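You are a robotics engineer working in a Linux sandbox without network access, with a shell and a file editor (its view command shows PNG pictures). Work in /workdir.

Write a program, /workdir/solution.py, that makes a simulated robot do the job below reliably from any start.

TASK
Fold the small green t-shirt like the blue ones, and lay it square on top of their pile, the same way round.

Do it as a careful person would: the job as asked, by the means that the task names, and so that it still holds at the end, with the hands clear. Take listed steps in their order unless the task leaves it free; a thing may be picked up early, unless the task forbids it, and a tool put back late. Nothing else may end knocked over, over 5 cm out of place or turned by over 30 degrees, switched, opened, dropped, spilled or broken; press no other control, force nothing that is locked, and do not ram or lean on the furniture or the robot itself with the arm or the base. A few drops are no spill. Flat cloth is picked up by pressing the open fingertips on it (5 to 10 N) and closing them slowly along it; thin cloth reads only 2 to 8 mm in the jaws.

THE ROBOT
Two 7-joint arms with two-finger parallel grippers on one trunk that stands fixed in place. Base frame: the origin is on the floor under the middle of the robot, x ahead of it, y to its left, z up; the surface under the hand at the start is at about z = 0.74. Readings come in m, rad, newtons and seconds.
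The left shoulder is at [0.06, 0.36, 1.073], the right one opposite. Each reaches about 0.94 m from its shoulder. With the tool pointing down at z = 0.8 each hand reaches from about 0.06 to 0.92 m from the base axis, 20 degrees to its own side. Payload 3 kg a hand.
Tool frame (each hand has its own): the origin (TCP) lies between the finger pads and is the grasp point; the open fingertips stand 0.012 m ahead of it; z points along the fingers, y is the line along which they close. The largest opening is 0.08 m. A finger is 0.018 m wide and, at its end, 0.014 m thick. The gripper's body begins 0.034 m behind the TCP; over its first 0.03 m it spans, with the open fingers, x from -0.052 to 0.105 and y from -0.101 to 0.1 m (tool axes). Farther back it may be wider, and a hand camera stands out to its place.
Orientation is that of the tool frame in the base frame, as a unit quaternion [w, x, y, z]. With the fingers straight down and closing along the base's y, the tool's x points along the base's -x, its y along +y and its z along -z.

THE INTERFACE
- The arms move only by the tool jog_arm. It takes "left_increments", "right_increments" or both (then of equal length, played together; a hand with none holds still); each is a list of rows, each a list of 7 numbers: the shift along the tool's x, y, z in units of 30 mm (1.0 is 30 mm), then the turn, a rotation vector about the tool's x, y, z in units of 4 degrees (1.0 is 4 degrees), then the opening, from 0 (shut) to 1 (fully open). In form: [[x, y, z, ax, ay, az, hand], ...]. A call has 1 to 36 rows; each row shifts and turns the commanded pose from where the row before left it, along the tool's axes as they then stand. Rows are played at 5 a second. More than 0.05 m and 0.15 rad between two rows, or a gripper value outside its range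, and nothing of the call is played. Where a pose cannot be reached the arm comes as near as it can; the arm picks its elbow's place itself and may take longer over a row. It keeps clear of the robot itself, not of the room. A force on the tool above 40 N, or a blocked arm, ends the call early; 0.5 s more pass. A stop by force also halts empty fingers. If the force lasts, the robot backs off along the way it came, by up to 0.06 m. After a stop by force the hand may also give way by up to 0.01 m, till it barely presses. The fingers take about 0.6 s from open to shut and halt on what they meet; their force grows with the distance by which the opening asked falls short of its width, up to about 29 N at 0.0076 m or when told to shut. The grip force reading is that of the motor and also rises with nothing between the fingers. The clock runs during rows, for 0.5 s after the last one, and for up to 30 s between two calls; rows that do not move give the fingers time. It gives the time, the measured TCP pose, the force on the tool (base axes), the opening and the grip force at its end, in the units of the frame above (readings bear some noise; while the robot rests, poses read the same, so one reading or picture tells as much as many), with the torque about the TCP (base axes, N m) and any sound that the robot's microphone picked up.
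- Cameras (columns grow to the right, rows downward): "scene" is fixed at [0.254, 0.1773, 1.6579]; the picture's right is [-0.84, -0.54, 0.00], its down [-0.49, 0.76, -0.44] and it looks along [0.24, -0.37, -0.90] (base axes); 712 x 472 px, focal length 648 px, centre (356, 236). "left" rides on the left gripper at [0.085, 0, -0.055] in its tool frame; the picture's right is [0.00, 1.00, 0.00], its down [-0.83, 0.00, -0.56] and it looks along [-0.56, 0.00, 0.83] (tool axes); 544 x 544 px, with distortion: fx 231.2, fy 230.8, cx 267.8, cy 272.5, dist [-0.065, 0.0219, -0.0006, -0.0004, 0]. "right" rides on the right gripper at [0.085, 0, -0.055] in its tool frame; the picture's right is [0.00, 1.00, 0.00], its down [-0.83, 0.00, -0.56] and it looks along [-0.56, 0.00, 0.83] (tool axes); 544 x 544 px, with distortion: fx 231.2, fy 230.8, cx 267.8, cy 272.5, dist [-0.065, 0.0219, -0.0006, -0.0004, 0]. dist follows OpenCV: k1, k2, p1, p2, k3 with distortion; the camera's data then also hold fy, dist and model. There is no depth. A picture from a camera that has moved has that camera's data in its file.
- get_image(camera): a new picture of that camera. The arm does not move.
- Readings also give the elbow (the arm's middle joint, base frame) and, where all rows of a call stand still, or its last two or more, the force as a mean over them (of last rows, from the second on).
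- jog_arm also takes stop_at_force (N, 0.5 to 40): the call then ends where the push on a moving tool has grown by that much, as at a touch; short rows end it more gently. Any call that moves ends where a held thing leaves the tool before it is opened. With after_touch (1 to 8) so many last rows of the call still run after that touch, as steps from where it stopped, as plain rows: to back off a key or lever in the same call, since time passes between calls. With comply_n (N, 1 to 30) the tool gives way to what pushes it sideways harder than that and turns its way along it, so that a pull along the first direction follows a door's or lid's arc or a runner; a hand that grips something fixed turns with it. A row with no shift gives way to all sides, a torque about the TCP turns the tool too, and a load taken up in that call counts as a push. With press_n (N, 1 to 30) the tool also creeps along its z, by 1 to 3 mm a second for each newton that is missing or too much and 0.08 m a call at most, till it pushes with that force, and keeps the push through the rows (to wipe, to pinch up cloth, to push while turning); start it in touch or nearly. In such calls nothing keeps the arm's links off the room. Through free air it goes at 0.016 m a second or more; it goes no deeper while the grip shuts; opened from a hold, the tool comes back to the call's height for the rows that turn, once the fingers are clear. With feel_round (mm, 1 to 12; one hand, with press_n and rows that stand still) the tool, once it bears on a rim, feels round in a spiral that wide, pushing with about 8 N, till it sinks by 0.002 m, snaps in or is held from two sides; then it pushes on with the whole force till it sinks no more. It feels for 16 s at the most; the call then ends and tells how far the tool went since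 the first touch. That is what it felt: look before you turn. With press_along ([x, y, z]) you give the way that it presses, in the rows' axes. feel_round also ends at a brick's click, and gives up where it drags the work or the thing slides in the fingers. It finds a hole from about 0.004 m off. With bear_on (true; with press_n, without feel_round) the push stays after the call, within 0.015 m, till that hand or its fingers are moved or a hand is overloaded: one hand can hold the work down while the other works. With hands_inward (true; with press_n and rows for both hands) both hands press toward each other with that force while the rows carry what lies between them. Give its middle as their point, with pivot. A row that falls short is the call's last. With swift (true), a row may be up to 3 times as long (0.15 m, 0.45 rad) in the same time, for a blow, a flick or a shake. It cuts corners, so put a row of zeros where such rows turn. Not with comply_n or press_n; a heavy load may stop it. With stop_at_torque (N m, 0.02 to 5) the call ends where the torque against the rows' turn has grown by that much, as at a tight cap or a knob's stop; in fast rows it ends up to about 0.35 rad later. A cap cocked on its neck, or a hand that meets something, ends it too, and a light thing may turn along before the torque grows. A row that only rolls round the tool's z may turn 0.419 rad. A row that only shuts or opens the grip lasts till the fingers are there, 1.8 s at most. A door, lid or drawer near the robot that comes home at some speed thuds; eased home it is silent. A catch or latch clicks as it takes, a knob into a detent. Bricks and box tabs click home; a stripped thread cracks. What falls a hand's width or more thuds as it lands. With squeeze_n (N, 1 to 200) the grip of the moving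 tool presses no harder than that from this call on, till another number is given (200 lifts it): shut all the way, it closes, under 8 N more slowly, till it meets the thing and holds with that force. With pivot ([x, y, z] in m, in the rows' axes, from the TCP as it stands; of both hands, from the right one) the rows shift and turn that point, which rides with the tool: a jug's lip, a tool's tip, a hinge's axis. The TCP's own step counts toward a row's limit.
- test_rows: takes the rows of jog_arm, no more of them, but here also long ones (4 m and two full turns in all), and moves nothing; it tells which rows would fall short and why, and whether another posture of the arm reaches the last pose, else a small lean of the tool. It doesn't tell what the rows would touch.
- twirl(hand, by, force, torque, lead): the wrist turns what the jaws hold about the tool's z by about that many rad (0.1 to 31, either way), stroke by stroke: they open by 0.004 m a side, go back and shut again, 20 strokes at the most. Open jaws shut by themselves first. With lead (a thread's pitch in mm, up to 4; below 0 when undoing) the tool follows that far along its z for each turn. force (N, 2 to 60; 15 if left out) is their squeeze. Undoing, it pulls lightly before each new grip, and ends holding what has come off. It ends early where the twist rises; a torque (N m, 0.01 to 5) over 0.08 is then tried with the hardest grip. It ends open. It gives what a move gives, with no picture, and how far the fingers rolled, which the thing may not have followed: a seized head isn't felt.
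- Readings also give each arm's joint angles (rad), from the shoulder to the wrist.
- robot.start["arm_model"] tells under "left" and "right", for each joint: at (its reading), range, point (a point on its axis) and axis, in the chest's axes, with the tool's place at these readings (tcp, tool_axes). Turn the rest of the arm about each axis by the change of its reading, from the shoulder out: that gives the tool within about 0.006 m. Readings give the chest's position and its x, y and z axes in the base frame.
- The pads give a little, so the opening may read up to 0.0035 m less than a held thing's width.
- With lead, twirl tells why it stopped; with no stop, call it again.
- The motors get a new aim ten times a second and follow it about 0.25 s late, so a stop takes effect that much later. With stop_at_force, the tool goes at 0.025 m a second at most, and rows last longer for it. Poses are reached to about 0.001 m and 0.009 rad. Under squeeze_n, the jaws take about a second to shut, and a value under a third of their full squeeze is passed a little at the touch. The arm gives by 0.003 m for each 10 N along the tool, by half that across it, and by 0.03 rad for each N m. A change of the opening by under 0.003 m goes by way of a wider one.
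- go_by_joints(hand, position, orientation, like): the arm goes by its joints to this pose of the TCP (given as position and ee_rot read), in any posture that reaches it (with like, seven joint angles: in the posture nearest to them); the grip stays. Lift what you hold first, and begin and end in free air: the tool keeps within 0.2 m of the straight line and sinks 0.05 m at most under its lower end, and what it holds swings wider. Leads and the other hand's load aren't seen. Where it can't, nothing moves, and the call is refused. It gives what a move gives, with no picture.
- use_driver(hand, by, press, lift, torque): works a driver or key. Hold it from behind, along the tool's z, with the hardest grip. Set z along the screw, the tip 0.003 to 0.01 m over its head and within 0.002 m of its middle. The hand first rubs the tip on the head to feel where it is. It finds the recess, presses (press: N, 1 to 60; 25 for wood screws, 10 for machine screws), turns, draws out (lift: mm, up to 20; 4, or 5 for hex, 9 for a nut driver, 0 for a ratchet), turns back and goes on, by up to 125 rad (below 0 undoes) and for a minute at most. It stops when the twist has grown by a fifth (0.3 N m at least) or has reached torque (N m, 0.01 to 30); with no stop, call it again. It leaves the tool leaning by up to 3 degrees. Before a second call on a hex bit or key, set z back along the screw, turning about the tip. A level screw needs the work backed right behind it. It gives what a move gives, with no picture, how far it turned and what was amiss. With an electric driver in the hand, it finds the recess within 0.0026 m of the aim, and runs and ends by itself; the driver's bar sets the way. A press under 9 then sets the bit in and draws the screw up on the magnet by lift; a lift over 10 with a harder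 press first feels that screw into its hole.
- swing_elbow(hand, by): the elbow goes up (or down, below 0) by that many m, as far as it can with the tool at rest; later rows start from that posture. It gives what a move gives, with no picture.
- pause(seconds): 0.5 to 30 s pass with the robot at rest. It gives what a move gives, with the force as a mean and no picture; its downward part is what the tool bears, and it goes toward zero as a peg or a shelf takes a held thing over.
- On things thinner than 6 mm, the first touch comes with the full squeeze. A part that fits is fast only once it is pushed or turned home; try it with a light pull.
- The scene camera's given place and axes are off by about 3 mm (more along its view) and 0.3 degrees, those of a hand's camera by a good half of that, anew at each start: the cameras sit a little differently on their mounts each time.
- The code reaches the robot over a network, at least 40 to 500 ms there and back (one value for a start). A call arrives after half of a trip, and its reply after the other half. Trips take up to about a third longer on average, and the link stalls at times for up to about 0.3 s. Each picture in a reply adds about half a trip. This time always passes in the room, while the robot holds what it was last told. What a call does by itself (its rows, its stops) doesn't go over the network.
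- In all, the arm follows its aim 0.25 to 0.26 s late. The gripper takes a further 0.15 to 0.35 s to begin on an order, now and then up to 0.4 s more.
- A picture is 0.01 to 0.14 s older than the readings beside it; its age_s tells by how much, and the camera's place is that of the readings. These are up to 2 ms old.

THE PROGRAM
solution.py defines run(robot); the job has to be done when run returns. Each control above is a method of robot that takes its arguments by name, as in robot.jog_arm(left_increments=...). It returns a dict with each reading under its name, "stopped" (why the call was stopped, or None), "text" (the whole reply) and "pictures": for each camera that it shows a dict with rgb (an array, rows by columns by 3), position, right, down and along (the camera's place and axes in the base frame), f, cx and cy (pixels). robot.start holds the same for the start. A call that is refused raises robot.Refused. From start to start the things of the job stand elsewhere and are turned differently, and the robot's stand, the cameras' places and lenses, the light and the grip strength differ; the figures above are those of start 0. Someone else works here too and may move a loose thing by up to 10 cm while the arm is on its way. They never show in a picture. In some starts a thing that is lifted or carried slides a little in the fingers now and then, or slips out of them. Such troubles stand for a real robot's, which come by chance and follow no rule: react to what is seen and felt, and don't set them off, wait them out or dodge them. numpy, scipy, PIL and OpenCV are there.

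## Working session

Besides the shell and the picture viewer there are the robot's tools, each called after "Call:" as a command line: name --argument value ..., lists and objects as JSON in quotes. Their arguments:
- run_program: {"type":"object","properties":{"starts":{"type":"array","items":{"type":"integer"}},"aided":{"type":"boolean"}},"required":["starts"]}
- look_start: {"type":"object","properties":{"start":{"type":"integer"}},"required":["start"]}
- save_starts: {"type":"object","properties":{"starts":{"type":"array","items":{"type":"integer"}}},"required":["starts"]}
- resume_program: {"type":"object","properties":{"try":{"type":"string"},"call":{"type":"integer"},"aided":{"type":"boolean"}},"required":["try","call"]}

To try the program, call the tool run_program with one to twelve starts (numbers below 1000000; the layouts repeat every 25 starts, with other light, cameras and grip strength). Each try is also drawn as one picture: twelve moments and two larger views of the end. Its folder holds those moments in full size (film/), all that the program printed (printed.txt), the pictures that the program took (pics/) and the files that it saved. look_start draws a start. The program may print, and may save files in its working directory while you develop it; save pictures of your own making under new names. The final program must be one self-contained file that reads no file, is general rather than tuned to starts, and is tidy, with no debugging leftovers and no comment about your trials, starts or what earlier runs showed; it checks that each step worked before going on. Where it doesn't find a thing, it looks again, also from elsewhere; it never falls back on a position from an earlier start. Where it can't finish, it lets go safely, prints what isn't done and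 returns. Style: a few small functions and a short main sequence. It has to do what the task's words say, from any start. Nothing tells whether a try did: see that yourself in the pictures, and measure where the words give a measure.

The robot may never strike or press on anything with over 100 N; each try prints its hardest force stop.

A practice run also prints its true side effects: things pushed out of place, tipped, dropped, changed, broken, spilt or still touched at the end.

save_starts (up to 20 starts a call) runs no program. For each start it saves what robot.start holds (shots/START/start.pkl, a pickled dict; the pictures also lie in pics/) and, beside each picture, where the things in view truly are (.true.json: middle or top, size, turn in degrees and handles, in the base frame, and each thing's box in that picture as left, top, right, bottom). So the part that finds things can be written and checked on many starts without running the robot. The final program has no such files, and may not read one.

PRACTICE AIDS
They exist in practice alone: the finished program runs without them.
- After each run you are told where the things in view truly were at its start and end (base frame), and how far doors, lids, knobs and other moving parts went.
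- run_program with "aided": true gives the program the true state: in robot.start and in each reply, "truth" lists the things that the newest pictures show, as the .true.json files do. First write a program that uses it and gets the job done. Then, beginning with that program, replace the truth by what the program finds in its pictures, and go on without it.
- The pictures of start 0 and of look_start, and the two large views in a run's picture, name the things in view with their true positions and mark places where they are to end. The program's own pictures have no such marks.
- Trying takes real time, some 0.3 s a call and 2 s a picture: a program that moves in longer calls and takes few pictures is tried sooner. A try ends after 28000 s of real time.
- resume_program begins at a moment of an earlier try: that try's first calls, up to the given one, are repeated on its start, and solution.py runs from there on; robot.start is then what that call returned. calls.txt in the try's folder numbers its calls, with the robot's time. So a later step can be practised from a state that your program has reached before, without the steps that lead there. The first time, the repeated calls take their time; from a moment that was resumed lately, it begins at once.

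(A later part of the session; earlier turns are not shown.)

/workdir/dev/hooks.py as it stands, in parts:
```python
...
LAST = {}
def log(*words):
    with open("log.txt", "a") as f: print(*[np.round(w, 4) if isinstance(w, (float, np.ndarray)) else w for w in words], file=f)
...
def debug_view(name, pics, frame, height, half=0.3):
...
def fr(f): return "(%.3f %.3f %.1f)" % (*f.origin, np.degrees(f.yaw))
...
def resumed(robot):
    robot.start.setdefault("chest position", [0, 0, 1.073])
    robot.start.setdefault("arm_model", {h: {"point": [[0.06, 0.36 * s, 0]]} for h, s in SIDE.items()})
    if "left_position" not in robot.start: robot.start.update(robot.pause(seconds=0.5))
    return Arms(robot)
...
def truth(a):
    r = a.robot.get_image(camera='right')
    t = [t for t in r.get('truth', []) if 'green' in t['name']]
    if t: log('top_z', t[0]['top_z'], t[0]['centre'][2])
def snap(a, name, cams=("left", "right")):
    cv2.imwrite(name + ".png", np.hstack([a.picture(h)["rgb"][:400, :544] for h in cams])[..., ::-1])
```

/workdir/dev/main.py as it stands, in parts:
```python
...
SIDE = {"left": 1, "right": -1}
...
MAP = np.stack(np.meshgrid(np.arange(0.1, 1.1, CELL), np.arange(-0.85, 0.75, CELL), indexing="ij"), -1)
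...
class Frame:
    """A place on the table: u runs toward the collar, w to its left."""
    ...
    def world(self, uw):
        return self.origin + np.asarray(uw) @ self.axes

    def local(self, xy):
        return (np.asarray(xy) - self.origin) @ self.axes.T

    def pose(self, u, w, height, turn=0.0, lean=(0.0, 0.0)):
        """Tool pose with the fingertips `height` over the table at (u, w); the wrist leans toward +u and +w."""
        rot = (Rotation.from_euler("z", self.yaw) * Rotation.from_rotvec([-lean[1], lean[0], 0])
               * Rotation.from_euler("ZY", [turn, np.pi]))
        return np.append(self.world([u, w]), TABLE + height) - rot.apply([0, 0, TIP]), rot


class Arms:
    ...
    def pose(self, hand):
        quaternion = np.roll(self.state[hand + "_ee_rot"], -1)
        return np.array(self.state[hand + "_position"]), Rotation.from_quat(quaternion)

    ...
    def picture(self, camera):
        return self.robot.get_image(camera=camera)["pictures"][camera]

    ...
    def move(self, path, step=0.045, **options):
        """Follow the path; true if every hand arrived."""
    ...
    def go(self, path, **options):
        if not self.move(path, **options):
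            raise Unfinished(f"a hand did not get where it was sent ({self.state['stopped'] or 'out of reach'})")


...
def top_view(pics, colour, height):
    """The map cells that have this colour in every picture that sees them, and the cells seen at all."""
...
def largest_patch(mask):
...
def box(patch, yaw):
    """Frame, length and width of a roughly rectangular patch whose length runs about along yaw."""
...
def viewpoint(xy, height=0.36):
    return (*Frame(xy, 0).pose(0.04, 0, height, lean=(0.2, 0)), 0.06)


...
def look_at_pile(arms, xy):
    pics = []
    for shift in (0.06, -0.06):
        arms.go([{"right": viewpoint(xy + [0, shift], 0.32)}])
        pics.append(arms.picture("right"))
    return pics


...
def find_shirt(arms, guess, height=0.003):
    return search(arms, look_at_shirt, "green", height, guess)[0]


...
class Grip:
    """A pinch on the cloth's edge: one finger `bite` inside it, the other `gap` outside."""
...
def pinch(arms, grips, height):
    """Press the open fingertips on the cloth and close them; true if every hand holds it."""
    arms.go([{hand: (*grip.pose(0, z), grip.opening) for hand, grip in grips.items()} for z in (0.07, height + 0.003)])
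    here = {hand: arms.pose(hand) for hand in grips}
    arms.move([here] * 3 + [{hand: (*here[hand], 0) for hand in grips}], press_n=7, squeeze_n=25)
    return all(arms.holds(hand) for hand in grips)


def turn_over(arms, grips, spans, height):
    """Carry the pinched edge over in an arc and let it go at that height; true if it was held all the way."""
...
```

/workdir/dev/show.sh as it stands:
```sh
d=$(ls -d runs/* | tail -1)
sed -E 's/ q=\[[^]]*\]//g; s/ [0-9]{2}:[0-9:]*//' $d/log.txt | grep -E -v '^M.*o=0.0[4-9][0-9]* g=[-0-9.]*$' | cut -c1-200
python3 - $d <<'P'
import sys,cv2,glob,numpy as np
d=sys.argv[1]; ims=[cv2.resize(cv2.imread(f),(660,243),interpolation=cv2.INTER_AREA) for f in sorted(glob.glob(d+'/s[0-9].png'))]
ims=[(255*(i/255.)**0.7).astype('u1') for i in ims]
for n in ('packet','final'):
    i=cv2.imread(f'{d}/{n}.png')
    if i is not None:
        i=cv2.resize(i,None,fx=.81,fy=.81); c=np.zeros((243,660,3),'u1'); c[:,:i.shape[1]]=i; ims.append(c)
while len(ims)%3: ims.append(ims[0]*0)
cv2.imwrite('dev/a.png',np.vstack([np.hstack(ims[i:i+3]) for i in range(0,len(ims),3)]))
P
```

View /workdir/dev/a.png

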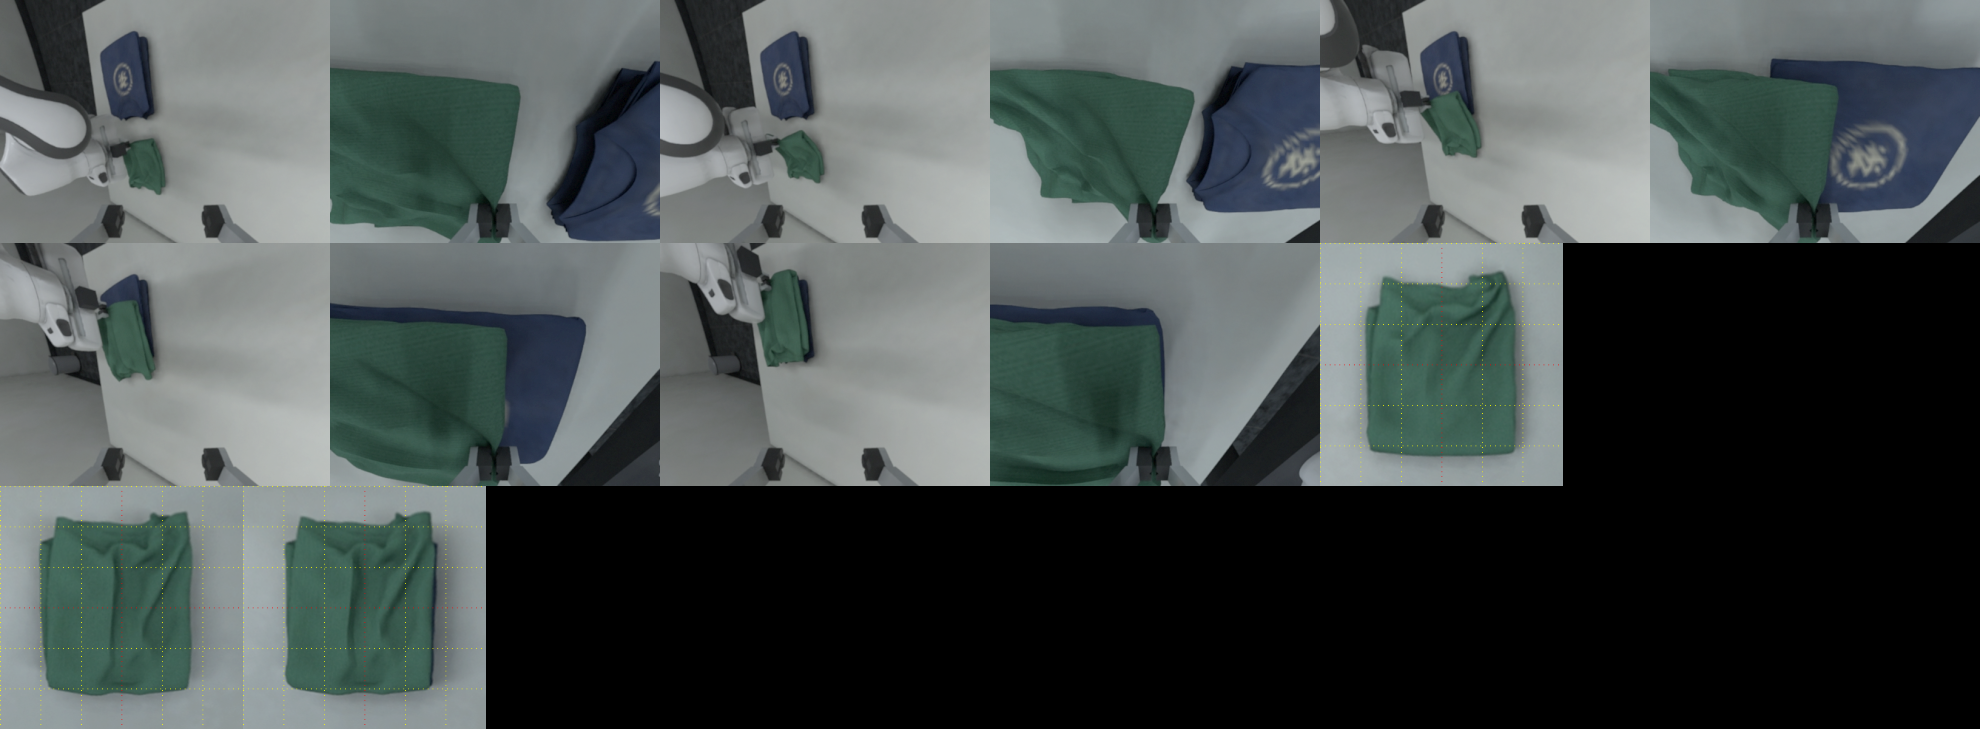

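```bash
cd /workdir && sed -n 24,36p runs/010_start205/calls.txt | tr '\n' ';'; grep '^M' runs/010_start205/log.txt | cut -d' ' -f2,3 | tr '\n' ' '; cat > dev/e8.py <<'E'


def fold_collar(a, strip, patch, length):
    u, w = strip.local(MAP[patch]).T
    edges = {h: u[np.abs(w - 0.066 * s) < 0.004].max() for h, s in SIDE.items()}
    grips = {h: Grip(strip, (edges[h], 0.066 * s), (-1, 0), 0.033, turn=-s * np.pi / 2, lean=(0, 0.1 * s)) for h, s in SIDE.items()}
    pinch(a, grips, 0.008)
    turn_over(a, grips, {h: 2 * (edges[h] - 0.033) + 0.022 for h in SIDE}, 0.035)
    return box(find_shirt(a, strip.world([-0.08, 0]), 0.012), strip.yaw + np.pi)
def bring_round(a, packet, L, pile):
    spot = packet.world([0.05 - L / 2, 0]); R = pile.length / 2 + 0.07 + 0.05
    first = np.arctan2(*pile.local(spot)[::-1]); start = (packet.yaw - pile.yaw - first + np.pi) % (2 * np.pi) - np.pi + first
    entry = pile.world([R * np.cos(first), R * np.sin(first)])
    way = [Frame(spot + (entry - spot) * k, pile.yaw + start + (first - start) * k) for k in np.linspace(0, 1, 5)]
    way += [Frame(pile.world([R * np.cos(t), R * np.sin(t)]), pile.yaw + t) for t in np.linspace(first, 0, 10)[1:]]
    a.go([{"right": (*Frame(spot, way[0].yaw * k).pose(0, 0, z), 0.08)} for k, z in ((0.5, 0.2), (1, 0.06))] + [{"right": way[0].pose(0, 0, z)} for z in (0.035, 0.022, 0.014)])
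    a.move([{"right": way[0].pose(0, 0, 0.014)}] * 5 + [{"right": f.pose(0, 0, 0.014)} for f in way[1:]], step=0.025, press_n=4)
    a.go([{"right": way[-1].pose(0, 0, 0.1)}])
    return Frame(way[-1].world([L / 2 - 0.05, 0]), pile.yaw)
def pinch_fold(a, packet, length, bite=0.025, turn=np.pi / 2):
    grip = Grip(packet, (-length / 2, 0), (1, 0), bite, 0.012, turn)
    a.go([{"right": (*grip.pose(0, z), grip.opening)} for z in (0.1, 0.03, 0.02)])
    position, rot = a.pose("right")
    inward = np.append(packet.axes[0], 0) * (grip.opening / 2 - 0.002)
    a.move([{"right": (position + inward * np.clip((k + 0.5) / 5, 0, 1) - [0, 0, 0.0002 * (k + 4)], rot,
                          grip.opening * (1 - np.clip((k + 1) / 5, 0, 1)))} for k in range(-4, 7)], press_n=9)
    return packet.world([-length / 2 + bite, 0])
def run(robot):
    a = resumed(robot)
    pile = Frame((0.481, -0.384), np.radians(10.5)); pile.length, pile.width, pile.height = 0.217, 0.175, 0.037
    try:
        patch = find_shirt(a, np.array([0.51, 0.05])); strip, L, W = box(patch, 0.2); log("strip", fr(strip), L, W)
        packet, L, W = fold_collar(a, strip, patch, L); log("packet", fr(packet), L, W); debug_view("packet", LAST["pics"], packet, 0.015, 0.15)
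        a.go([{"left": viewpoint(np.array([0.45, 0.4]))}])
        goal = bring_round(a, packet, L, pile)
        a.go([{"right": viewpoint(goal.world([-0.05, 0]), 0.3)}]); pics = [a.picture("right")]
        packet, L, W = box(largest_patch(top_view(pics, "green", 0.012)[0]), goal.yaw); log("pushed", fr(goal), fr(packet), L, W)
        debug_view("pushed", pics, packet, 0.015, 0.15)
        u0, w0 = pile.local(pinch_fold(a, packet, L))
        H = 0.085; far = pile.length / 2; end = -far + 0.012
        a.go([{"right": pile.pose(u, 0, z, np.pi / 2)} for u, z in [(u0 - 0.01, 0.04), (u0 - 0.04, H), (far - 0.03, H)]], step=0.025); snap(a, "s0", ("right", "right"))
        a.go([{"right": pile.pose(u, 0, z, np.pi / 2)} for u, z in [(0, 0.07), (end, pile.height + 0.02)]], step=0.025)
        a.go([{"right": (*pile.pose(end - on, 0, pile.height + 0.02 + up, np.pi / 2), 0.04)} for on, up in ((0, 0), (0.005, 0), (0.01, 0.005), (0.02, 0.015), (0.02, 0.08))])
        debug_view("final", look_at_pile(a, pile.origin), pile, pile.height + 0.02, 0.15); truth(a)
    except Unfinished as e: log("UNFINISHED", e)
E
sed -i "s/('packet','final')/('packet','pushed','final')/" dev/show.sh; cat dev/main.py dev/hooks.py dev/e8.py > solution.py && python3 -c "import solution"
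```

```text
24 44.5 s jog_arm;25 47.1 s jog_arm;26 50.2 s jog_arm;27 52.2 s jog_arm;28 54.6 s jog_arm;29 57.5 s jog_arm;30 57.7 s get_image;31 58.0 s get_image;32 62.6 s jog_arm;33 65.5 s jog_arm;34 70.2 s jog_arm;35 72.1 s jog_arm;36 76.3 s jog_arm;look_at_pile:224 t=2.2 look_at_pile:224 t=3.8 look_at_shirt:217 t=8.8 slide_into_reach:336 t=13.5 slide_into_reach:337 t=16.2 slide_into_reach:338 t=17.5 look_at_shirt:217 t=19.9 fold_side:351 t=23.6 pinch:292 t=26.2 pinch:294 t=28.9 turn_over:304 t=32.0 turn_over:306 t=34.0 fold_side:354 t=35.8 look_at_shirt:217 t=38.1 fold_side:351 t=41.3 pinch:292 t=44.5 pinch:294 t=47.1 turn_over:304 t=50.2 turn_over:306 t=52.2 fold_side:354 t=54.6 look_at_shirt:217 t=57.5 pinch:292 t=62.6 pinch:294 t=65.5 turn_over:304 t=70.2 turn_over:306 t=72.1 look_at_shirt:217 t=76.3 run:474 t=79.0 lift_packet:372 t=83.1 lift_packet:375 t=86.0 lift_packet:378 t=89.7 swing_round:394 t=95.9 spy:452 t=99.4 drape:399 t=103.7 run:481 t=107.1 run:482 t=108.6 drape:399 t=113.1 run:481 t=116.7 run:482 t=118.2 drape:399 t=122.1 let_go_on_pile:405 t=125.1 run:487 t=128.4 look_at_pile:224 t=132.0 look_at_pile:224 t=134.4 
```

Call:
resume_program --try "010_start205" --call 29 --aided true

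```text
start 205: the program ran to its end; ended at 122 s after 29 calls; force stops 0; side effects: none; picture: runs/013_start205/film.png
truly, at the start (base frame, m): small green t-shirt middle [0.584, 0.101, 0.742]; folded blue t-shirt middle [0.485, -0.384, 0.771], turned -80.0 degrees; folded blue t-shirt middle [0.496, -0.372, 0.75], turned -83.0 degrees
truly, at the end (base frame, m): small green t-shirt middle [0.48, -0.383, 0.794]; folded blue t-shirt middle [0.476, -0.385, 0.771], turned -80.0 degrees; folded blue t-shirt middle [0.494, -0.372, 0.75], turned -82.0 degrees
```

```bash
cd /workdir; bash dev/show.sh
```

```text
strip (0.503 0.050 12.7) 0.4414 0.1779
M pinch:292 t=65.9 | l [0.6849, 0.159, 0.7658] F[-0.6, -0.3, 0.7] o=0.0385 g=0.0 | r [0.7127, 0.0273, 0.7618] F[0.5, 0.7, 0.7] o=0.0394 g=0.1
M pinch:294 t=68.8 | l [0.6852, 0.1571, 0.757] F[-1.7, 1.0, 7.8] o=0.0021 g=30.0 | r [0.7126, 0.0286, 0.7568] F[-1.0, 0.2, 7.0] o=0.002 g=27.7
M turn_over:304 t=73.1 | l [0.3115, 0.0764, 0.7876] F[0.4, 0.3, -0.1] o=0.0021 g=30.1 | r [0.3368, -0.0576, 0.7876] F[-0.1, -0.9, 0.3] o=0.0019 g=27.7
packet (0.385 0.026 192.6) 0.2252 0.1814
pushed (0.767 -0.331 10.5) (0.758 -0.329 14.1) 0.2232 0.1795
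M pinch_fold:483 t=105.7 | r [0.6568, -0.3579, 0.7718] F[-0.2, -0.1, -0.1] o=0.0372 g=0.0
M pinch_fold:486 t=108.6 | r [0.6725, -0.3539, 0.7563] F[-1.7, -0.9, 9.7] o=0.0041 g=28.5
M run:502 t=111.1 | r [0.5571, -0.371, 0.8321] F[0.6, 0.0, -0.4] o=0.004 g=28.7
M run:503 t=114.0 | r [0.3883, -0.4006, 0.8105] F[0.7, 0.4, 0.3] o=0.004 g=28.1
top_z 0.815 0.794
```

View /workdir/dev/a.png

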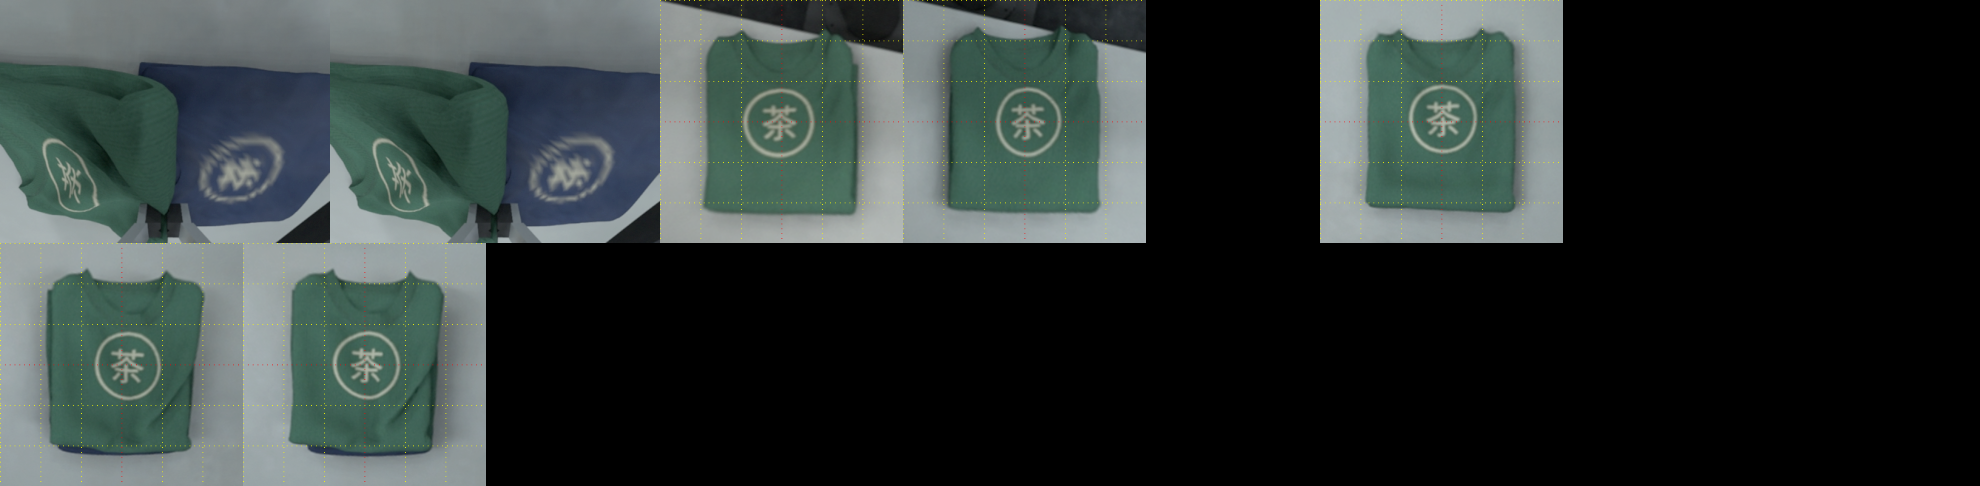

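```bash
cd /workdir; ls; ls dev; cat dev/main.py
```

```text
dev
pics
runs
shots
solution.py
start0
a.png
a.py
b.png
base.py
common.py
core.py
d1.py
e1.py
e2.py
e3.py
e4.py
e5.py
e6.py
e7.py
e8.py
grid.py
hooks.py
lib.py
main.py
ov.py
ov0.png
ov1.png
ov2.png
reach.py
sheet.py
show.sh
sum.py
t1.py
t2.py
t3.py
t4.py
t5.py
"""Fold the green t-shirt (both sides in, then in half) and lay it face up on the blue pile."""
import itertools

import cv2
import numpy as np
from scipy import ndimage, optimize
from scipy.spatial.transform import Rotation

SIDE = {"left": 1, "right": -1}
TABLE = 0.74
TIP = 0.012
JAW = 0.08
EMPTY = 0.0011
FINGER_ROW = 330
CELL = 0.002
MAP = np.stack(np.meshgrid(np.arange(0.1, 1.1, CELL), np.arange(-0.85, 0.75, CELL), indexing="ij"), -1)
P = dict(bite=0.03, lean=0.0, tilt=0.4, drag=0.08, on=0.03, over=0.029)


class Unfinished(Exception):
    """A step failed and cannot be put right."""


class Frame:
    """A place on the table: u runs toward the collar, w to its left."""

    def __init__(self, origin, yaw):
        self.origin, self.yaw = np.asarray(origin, float), float(yaw)
        self.axes = np.array([[np.cos(yaw), np.sin(yaw)], [-np.sin(yaw), np.cos(yaw)]])

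    def world(self, uw):
        return self.origin + np.asarray(uw) @ self.axes

    def local(self, xy):
        return (np.asarray(xy) - self.origin) @ self.axes.T

    def pose(self, u, w, height, turn=0.0, lean=(0.0, 0.0)):
        """Tool pose with the fingertips `height` over the table at (u, w); the wrist leans toward +u and +w."""
        rot = (Rotation.from_euler("z", self.yaw) * Rotation.from_rotvec([-lean[1], lean[0], 0])
               * Rotation.from_euler("ZY", [turn, np.pi]))
        return np.append(self.world([u, w]), TABLE + height) - rot.apply([0, 0, TIP]), rot


class Arms:
    """Moves the hands along paths; each stop of a path maps a hand to (position, rotation[, opening])."""

    def __init__(self, robot):
        self.robot, self.state = robot, robot.start
        self.opening = {hand: min(JAW, self.state[hand + "_opening"]) for hand in SIDE}
        self.shoulder = {hand: np.add(self.state["chest position"], self.state["arm_model"][hand]["point"][0])
                         for hand in SIDE}

    def pose(self, hand):
        quaternion = np.roll(self.state[hand + "_ee_rot"], -1)
        return np.array(self.state[hand + "_position"]), Rotation.from_quat(quaternion)

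    def holds(self, hand):
        return self.state[hand + "_opening"] > EMPTY

    def picture(self, camera):
        return self.robot.get_image(camera=camera)["pictures"][camera]

    def eased(self, hand, position, rot):
        """The pose, leant about the fingertips as little as keeps the arm from full stretch and full bend."""
        tips = position + rot.apply([0, 0, TIP])
        out = tips - self.shoulder[hand]
        axis = np.array([-out[1], out[0], 0]) / np.hypot(*out[:2])
        leans = Rotation.from_rotvec(np.outer(sorted(np.linspace(-0.6, 0.6, 61), key=abs), axis)) * rot
        along = leans.apply([0, 0, 1])
        flange = out - (0.207 + TIP) * along
        axial = np.sum(flange * along, 1)
        wrist = np.hypot(axial, np.sqrt(np.sum(flange ** 2, 1) - axial ** 2) - 0.088)
        best = np.argmin(np.abs(wrist - np.clip(wrist, 0.245, 0.7)))
        return tips - TIP * along[best], leans[int(best)]

    def move(self, path, step=0.045, **options):
        """Follow the path; true if every hand arrived."""
        now = {hand: self.pose(hand) for hand in path[0]}
        opening, rows = dict(self.opening), {hand: [] for hand in now}
        for stop in path:
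            aim = {hand: self.eased(hand, *stop[hand][:2]) for hand in now}
            ways = {hand: (aim[hand][0] - p, (r.inv() * aim[hand][1]).as_rotvec()) for hand, (p, r) in now.items()}
            count = int(np.ceil(max(max(1, np.linalg.norm(shift) / step, np.linalg.norm(spin) / 0.14)
                                    for shift, spin in ways.values())))
            for hand, (shift, spin) in ways.items():
                opening[hand] = stop[hand][2] if len(stop[hand]) > 2 else opening[hand]
                for k in range(count):
                    rot = now[hand][1] * Rotation.from_rotvec(spin * k / count)
                    rows[hand].append([*rot.inv().apply(shift) / count / 0.03, *np.degrees(spin) / count / 4,
                                       opening[hand] / JAW])
            now = aim
        for first in range(0, max(map(len, rows.values())), 36):
            part = {hand + "_increments": np.array(r[first:first + 36]).tolist() for hand, r in rows.items()}
            self.state = self.robot.jog_arm(**part, **options)
            self.opening.update({hand: JAW * part[hand + "_increments"][-1][6] for hand in rows})
            if self.state["stopped"]:
                return False
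        return all(np.linalg.norm(self.pose(hand)[0] - now[hand][0]) < 0.02 for hand in now)

    def go(self, path, **options):
        if not self.move(path, **options):
            raise Unfinished(f"a hand did not get where it was sent ({self.state['stopped'] or 'out of reach'})")


# Seeing

def project(pic, xy, height):
    """Pixel columns, rows and visibility of the points xy at that height over the table."""
    rays = np.concatenate([xy, np.full(xy.shape[:-1] + (1,), TABLE + height)], -1) - pic["position"]
    depth = np.maximum(rays @ pic["along"], 1e-3)
    x, y = rays @ pic["right"] / depth, rays @ pic["down"] / depth
    r2 = np.minimum(x * x + y * y, 4.0)
    k1, k2, p1, p2, k3 = pic.get("dist", np.zeros(5))
    gain = 1 + r2 * (k1 + r2 * (k2 + r2 * k3))
    col = pic["cx"] + pic["f"] * (x * gain + 2 * p1 * x * y + p2 * (r2 + 2 * x * x))
    row = pic["cy"] + pic.get("fy", pic["f"]) * (y * gain + p1 * (r2 + 2 * y * y) + 2 * p2 * x * y)
    rows, cols = pic["rgb"].shape[:2]
    seen = (r2 < 4) & (col > 1) & (col < cols - 2) & (row > 1) & (row < (FINGER_ROW if "dist" in pic else rows - 2))
    return col.astype("f4"), row.astype("f4"), seen


def colour_mask(pic, colour):
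    rgb = cv2.GaussianBlur(pic["rgb"], (0, 0), 0.8).astype("f4") + 4
    grey = (rgb.min(-1) > 0.75 * rgb.max(-1)) & (rgb.min(-1) > 90) & (rgb.max(-1) < 250)
    white = np.median(rgb[grey], 0) if grey.sum() > 500 else np.ones(3)
    r, g, b = np.moveaxis(rgb / (white / white.mean()), -1, 0)
    if colour == "green":
        return (g > 1.25 * r) & (g > 1.08 * b) & (g - r > 8)
    return (b > 1.35 * r) & (b > 1.2 * g) & (b - r > 8)


def top_view(pics, colour, height):
    """The map cells that have this colour in every picture that sees them, and the cells seen at all."""
    mask, known = np.ones(MAP.shape[:2], bool), np.zeros(MAP.shape[:2], bool)
    for pic in pics:
        col, row, seen = project(pic, MAP, height)
        mask &= ~seen | (cv2.remap(colour_mask(pic, colour).astype("f4"), col, row, cv2.INTER_LINEAR) > 0.5)
        known |= seen
    return mask & known, known


def largest_patch(mask):
    mask = cv2.morphologyEx(mask.astype("u1"), cv2.MORPH_OPEN, np.ones((3, 3), "u1"))
    mask = cv2.morphologyEx(mask, cv2.MORPH_CLOSE, np.ones((5, 5), "u1"))
    contours = cv2.findContours(mask, cv2.RETR_EXTERNAL, cv2.CHAIN_APPROX_NONE)[0]
    patch = np.zeros_like(mask)
    if contours:
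        cv2.drawContours(patch, [max(contours, key=cv2.contourArea)], -1, 1, -1)
    return patch > 0


def area(patch):
    return patch.sum() * CELL ** 2


def outline(patch):
    cells = cv2.findContours(patch.astype("u1"), cv2.RETR_EXTERNAL, cv2.CHAIN_APPROX_NONE)[0][0][:, 0]
    return MAP[cells[:, 1], cells[:, 0]]


def edge_distance(patch):
    """A function that gives the signed distance of points from the patch's edge."""
    field = (ndimage.distance_transform_edt(~patch) - ndimage.distance_transform_edt(patch) + patch) * CELL
    return lambda xy: ndimage.map_coordinates(field, ((xy - MAP[0, 0]) / CELL).T, order=1, mode="nearest")


def fit_frame(residual, guess):
    fit = optimize.least_squares(lambda p: residual(Frame(p[:2], p[2])), [*guess.origin, guess.yaw],
                                 loss="cauchy", f_scale=0.004, x_scale=[0.01, 0.01, 0.05])
    return Frame(fit.x[:2], fit.x[2])


def flat_shirt(patch):
    """The frame on the spread shirt's line of symmetry, midway between hem and collar."""
    edge, distance, centre = outline(patch)[::4], edge_distance(patch), MAP[patch].mean(0)

    def mirrored(frame):
        return distance(frame.world(frame.local(edge) * [1, -1]))

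    yaw = min(np.radians(np.arange(-90, 90, 2)), key=lambda a: np.abs(mirrored(Frame(centre, a))).mean())
    frame = fit_frame(lambda f: np.append(mirrored(f), f.local(centre)[0]), Frame(centre, yaw))
    u, w = frame.local(edge).T
    middle = (u.min() + u.max()) / 2
    return Frame(frame.world([middle, 0]), frame.yaw + np.pi * (u[np.abs(w).argmax()] < middle))


def box(patch, yaw):
    """Frame, length and width of a roughly rectangular patch whose length runs about along yaw."""
    edge = outline(patch)
    centre, _, angle = cv2.minAreaRect(edge.astype("f4"))
    frame = Frame(centre, yaw + (np.radians(angle) - yaw + np.pi / 4) % (np.pi / 2) - np.pi / 4)
    u, w = frame.local(edge).T
    sides = [(np.abs(u) < 0.72 * u.max()) & (side * w > 0) for side in (1, -1)]
    left, right = (np.polyfit(u[side], w[side], 1) for side in sides)
    slope, offset = (left + right) / 2
    frame = Frame(frame.world([0, offset]), frame.yaw + np.arctan(slope))
    u = frame.local(edge)[:, 0]
    return Frame(frame.world([(u.min() + u.max()) / 2, 0]), frame.yaw), np.ptp(u), left[1] - right[1]


def top_height(pics, centre):
    """The height at which two pictures agree best around centre."""
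    grid = centre + np.moveaxis(np.mgrid[-0.06:0.06:CELL, -0.06:0.06:CELL], 0, -1)

    def agreement(height):
        views = [cv2.remap(pic["rgb"][..., 0], *project(pic, grid, height)[:2], cv2.INTER_LINEAR) for pic in pics]
        return np.corrcoef(views[0].ravel(), views[1].ravel())[0, 1]

    return max(np.arange(0, 0.13, 0.002), key=agreement)


def viewpoint(xy, height=0.36):
    return (*Frame(xy, 0).pose(0.04, 0, height, lean=(0.2, 0)), 0.06)


def look_at_shirt(arms, xy):
    arms.go([{hand: viewpoint(xy + [0, 0.15 * side]) for hand, side in SIDE.items()}])
    return [arms.picture(hand) for hand in SIDE]


def look_at_pile(arms, xy):
    pics = []
    for shift in (0.06, -0.06):
        arms.go([{"right": viewpoint(xy + [0, shift], 0.32)}])
        pics.append(arms.picture("right"))
    return pics


def search(arms, look, colour, height, guess):
    """Look near the guess, then elsewhere, till a patch of that colour is seen whole and from above."""
    sign = 1 if colour == "green" else 0
    elsewhere = iter(np.array([[0.5, 0.05], [0.65, 0.2], [0.65, -0.15]]) - [0, 0.4 * (1 - sign)])
    for _ in range(6):
        guess = next(elsewhere, None) if guess is None else guess
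        if guess is None:
            break
        pics = look(arms, guess)
        mask, known = top_view(pics, colour, height)
        patch = largest_patch(mask)
        if area(patch) < 0.01:
            guess = None
        elif known[ndimage.binary_dilation(patch, iterations=3)].all() and np.hypot(*MAP[patch].mean(0) - guess) < 0.1:
            return patch, pics
        else:
            guess = MAP[patch].mean(0)
    raise Unfinished(f"no {colour} shirt was found")


def first_guess(arms, colour):
    masks = [top_view([pic], colour, 0.02)[0] for pic in arms.robot.start["pictures"].values()]
    patch = largest_patch(np.any(masks, 0))
    return MAP[patch].mean(0) if area(patch) > 0.005 else None


def find_shirt(arms, guess, height=0.003):
    return search(arms, look_at_shirt, "green", height, guess)[0]


def find_pile(arms, guess):
    """The top blue shirt's frame (u toward its collar), length, width and height."""
    patch, pics = search(arms, look_at_pile, "blue", 0.03, guess)
    height = top_height(pics, MAP[patch].mean(0))
    patch = largest_patch(top_view(pics, "blue", height - 0.005)[0])

    def neckline(frame):
        u, w = frame.local(MAP[patch]).T
        shoulders = min(u[side * w > 0.03].max() for side in (1, -1))
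        return shoulders - u[np.abs(w) < 0.01].max()

    pile, length, width = max((box(patch, k * np.pi / 2) for k in range(-1, 3)),
                              key=lambda b: neckline(b[0]) + 0.2 * (b[1] - b[2]))
    pile.length, pile.width, pile.height = length, width, height
    return pile


# Handling

class Grip:
    """A pinch on the cloth's edge: one finger `bite` inside it, the other `gap` outside."""

    def __init__(self, frame, edge, inward, bite, gap=0.006, turn=0.0, lean=(0.0, 0.0)):
        self.frame, self.turn, self.lean = frame, turn, lean
        self.inward, self.bite, self.opening = np.array(inward, float), bite, bite + gap
        self.point = edge + self.inward * (bite - gap) / 2

    def pose(self, along, height):
        return self.frame.pose(*self.point + along * self.inward, height, self.turn, self.lean)


def pinch(arms, grips, height):
    """Press the open fingertips on the cloth and close them; true if every hand holds it."""
    arms.go([{hand: (*grip.pose(0, z), grip.opening) for hand, grip in grips.items()} for z in (0.07, height + 0.003)])
    here = {hand: arms.pose(hand) for hand in grips}
    arms.move([here] * 3 + [{hand: (*here[hand], 0) for hand in grips}], press_n=7, squeeze_n=25)
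    return all(arms.holds(hand) for hand in grips)


def turn_over(arms, grips, spans, height):
    """Carry the pinched edge over in an arc and let it go at that height; true if it was held all the way."""
    def arc(hand, angle):
        lift = 0.4 * spans[hand] * np.sin(angle) * (1 - 0.3 * angle / np.pi)
        return grips[hand].pose(spans[hand] * (1 - np.cos(angle)) / 2, 0.003 + height * angle / np.pi + lift)

    arms.go([{hand: arc(hand, angle) for hand in grips} for angle in np.linspace(0, np.pi, 13)[1:]])
    held = all(arms.holds(hand) for hand in grips)
    arms.go([{hand: (*grip.pose(spans[hand] + on, 0.003 + height + up), 0.05) for hand, grip in grips.items()}
             for on, up in ((0, 0), (0.009, 0), (0.018, 0.005), (0.035, 0.015), (0.04, 0.08))])
    return held


def strain(arms, shirt, pile):
    """By how much the folding of a shirt that lies here would be too cramped, too far or too near the pile."""
    hem = shirt.world([-0.225, 0])
    excess = [0.25 - hem[0], abs(hem[1]) - 0.08]
    for hand, side in SIDE.items():
        sleeve_end, hem_end = shirt.world([[0.1, -0.11 * side], [0.235, 0.055 * side]]) - arms.shoulder[hand][:2]
        gaps = np.abs(pile.local(shirt.world([0.1, 0.26 * side]))) - [pile.length / 2, pile.width / 2]
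        excess += [np.hypot(*sleeve_end) - 0.79, np.hypot(*hem_end) - 0.82, 0.025 - gaps.max()]
    return max(excess)


def slide_into_reach(arms, shirt, pile):
    """Press on the spread shirt with both hands and slide it the shortest way to where it can be folded."""
    shifts, turns = np.arange(-0.24, 0.25, 0.02), np.radians(np.arange(-30, 31, 6))
    moves = sorted(itertools.product(shifts, shifts, turns), key=lambda m: np.linalg.norm(np.multiply(m, [1, 1, 0.3])))
    goals = (Frame(shirt.origin + move[:2], shirt.yaw + move[2]) for move in moves)
    goal = next((goal for goal in goals if strain(arms, goal, pile) < -0.015), None)
    if goal is None:
        raise Unfinished("there is no room to fold the shirt within reach")
    way = shirt.local(goal.origin)
    lead = 0.14 * way[0] / max(np.linalg.norm(way), 0.02)

    def hands(frame, height):
        return {hand: frame.pose(lead, 0.12 * side, height) for hand, side in SIDE.items()}

    arms.go([hands(shirt, 0.07), hands(shirt, 0.005)])
    arms.move([hands(shirt, 0.005)] * 4 + [hands(goal, 0.005)], step=0.015, press_n=4)
    arms.go([hands(goal, 0.1)])
    return goal


def fold_side(arms, shirt, spread, side, half_width):
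    """Fold one side with its sleeve onto the back; `spread` is the flat shirt's outline in its own frame."""
    near, far = ("left", "right") if side < 0 else ("right", "left")
    u, w = (spread * [1, side]).T
    hem, sleeve = u.min() + 0.025, u[w > w.max() - 0.005].mean() - 0.01
    edges = {near: (hem, w[np.abs(u - hem) < 0.01].max() + 0.001), far: (sleeve, w[np.abs(u - sleeve) < 0.003].max())}
    grips = {hand: Grip(shirt, np.multiply(edge, [1, side]), (0, -side), 0.027) for hand, edge in edges.items()}
    slack = {near: 0.018 if side < 0 else 0.0, far: 0.026 if side < 0 else 0.021}
    spans = {hand: 2 * (edges[hand][1] - grip.bite - half_width) - slack[hand] for hand, grip in grips.items()}
    arms.go([{near: shirt.pose(hem, -side * 0.08, 0.22), far: shirt.pose(sleeve, side * 0.2, 0.22)}])
    pinch(arms, grips, 0.003)
    turn_over(arms, grips, spans, 0.035)
    arms.go([{near: shirt.pose(hem, -side * 0.15, 0.18), far: shirt.pose(sleeve, side * 0.13, 0.18)}])
    patch = find_shirt(arms, shirt.origin)
    distance, kept = edge_distance(patch), spread[(spread[:, 1] > -0.05) & ((side < 0) | (spread[:, 1] < 0.06))][::3]
    return fit_frame(lambda frame: distance(frame.world(kept)), shirt), patch


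def fold_in_half(arms, strip, length):
    grips = {hand: Grip(strip, (-length / 2, 0.055 * side), (1, 0), 0.03, turn=-side * np.pi / 2, lean=(0, 0.13 * side))
             for hand, side in SIDE.items()}
    pinch(arms, grips, 0.008)
    turn_over(arms, grips, {hand: length - 0.06 + P["over"] for hand in SIDE}, 0.035)
    return box(find_shirt(arms, strip.world([0.11, 0]), 0.012), strip.yaw)


def lift_packet(arms, packet, length):
    """Pinch the middle of the fold with the inner finger still, and lift it till both halves hang."""
    grip = Grip(packet, (-length / 2, 0), (1, 0), P["bite"], 0.012, np.pi / 2, (-P["lean"], 0))
    rise = np.sin(P["lean"]) * (grip.opening / 2 + 0.014)
    arms.go([{"right": (*grip.pose(0, z + rise), grip.opening)} for z in (0.1, 0.02 - rise)])
    position, rot = arms.pose("right")
    inward = np.append(packet.axes[0], 0) * (grip.opening / 2 - 0.002)
    arms.move([{"right": (position + inward * np.clip((k + 0.5) / 5, 0, 1) - [0, 0, 0.0002 * (k + 4)], rot,
                          grip.opening * (1 - np.clip((k + 1) / 5, 0, 1)))} for k in range(-4, 7)], press_n=9)
    start, radius = -length / 2 + grip.bite, length - grip.bite
    arms.go([{"right": packet.pose(start + 0.9 * radius * (1 - np.cos(a)), 0, 0.005 + radius * np.sin(a), np.pi / 2)}
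             for a in np.linspace(0, np.pi / 2, 8)[1:]], step=0.035)
    return Frame(packet.world([start + 0.9 * radius, 0]), packet.yaw)


def drape_pose(pile, hang, share):
    """The hand's pose when that share of the hanging shirt has been drawn onto the pile, collar first."""
    height = 0.025 + (1 - share) * (hang - 0.045)
    u = -pile.length / 2 + 0.008 + hang * (height / hang) ** 1.4 + P["drag"] * (1 - share)
    return pile.pose(u, 0, pile.height + height, -np.pi / 2, (-P["tilt"], 0))


def swing_round(arms, start, pile, hang):
    height = pile.height + hang + 0.035
    end = drape_pose(pile, hang, 0)[0][:2]
    turn = (pile.yaw - start.yaw + np.pi) % (2 * np.pi) - 2 * np.pi
    arms.go([{"right": Frame(start.origin + (end - start.origin) * k, start.yaw + turn * k).pose(
        0, 0, height, np.pi / 2, (P["tilt"] * k, 0))} for k in np.linspace(0, 1, 7)], step=0.035)


def drape(arms, pile, hang):
    arms.go([{"right": drape_pose(pile, hang, share)} for share in np.linspace(0, 1, 12)], step=0.03)


def let_go_on_pile(arms, pile, hang):
    position, rot = drape_pose(pile, hang, 1)
    back = -P["on"] * np.append(pile.axes[0], 0)
    arms.go([{"right": (position + back * on + [0, 0, up], rot, 0.04)}
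             for on, up in ((0, 0), (0.25, 0), (0.5, 0.005), (1, 0.015), (1, 0.08))])
```

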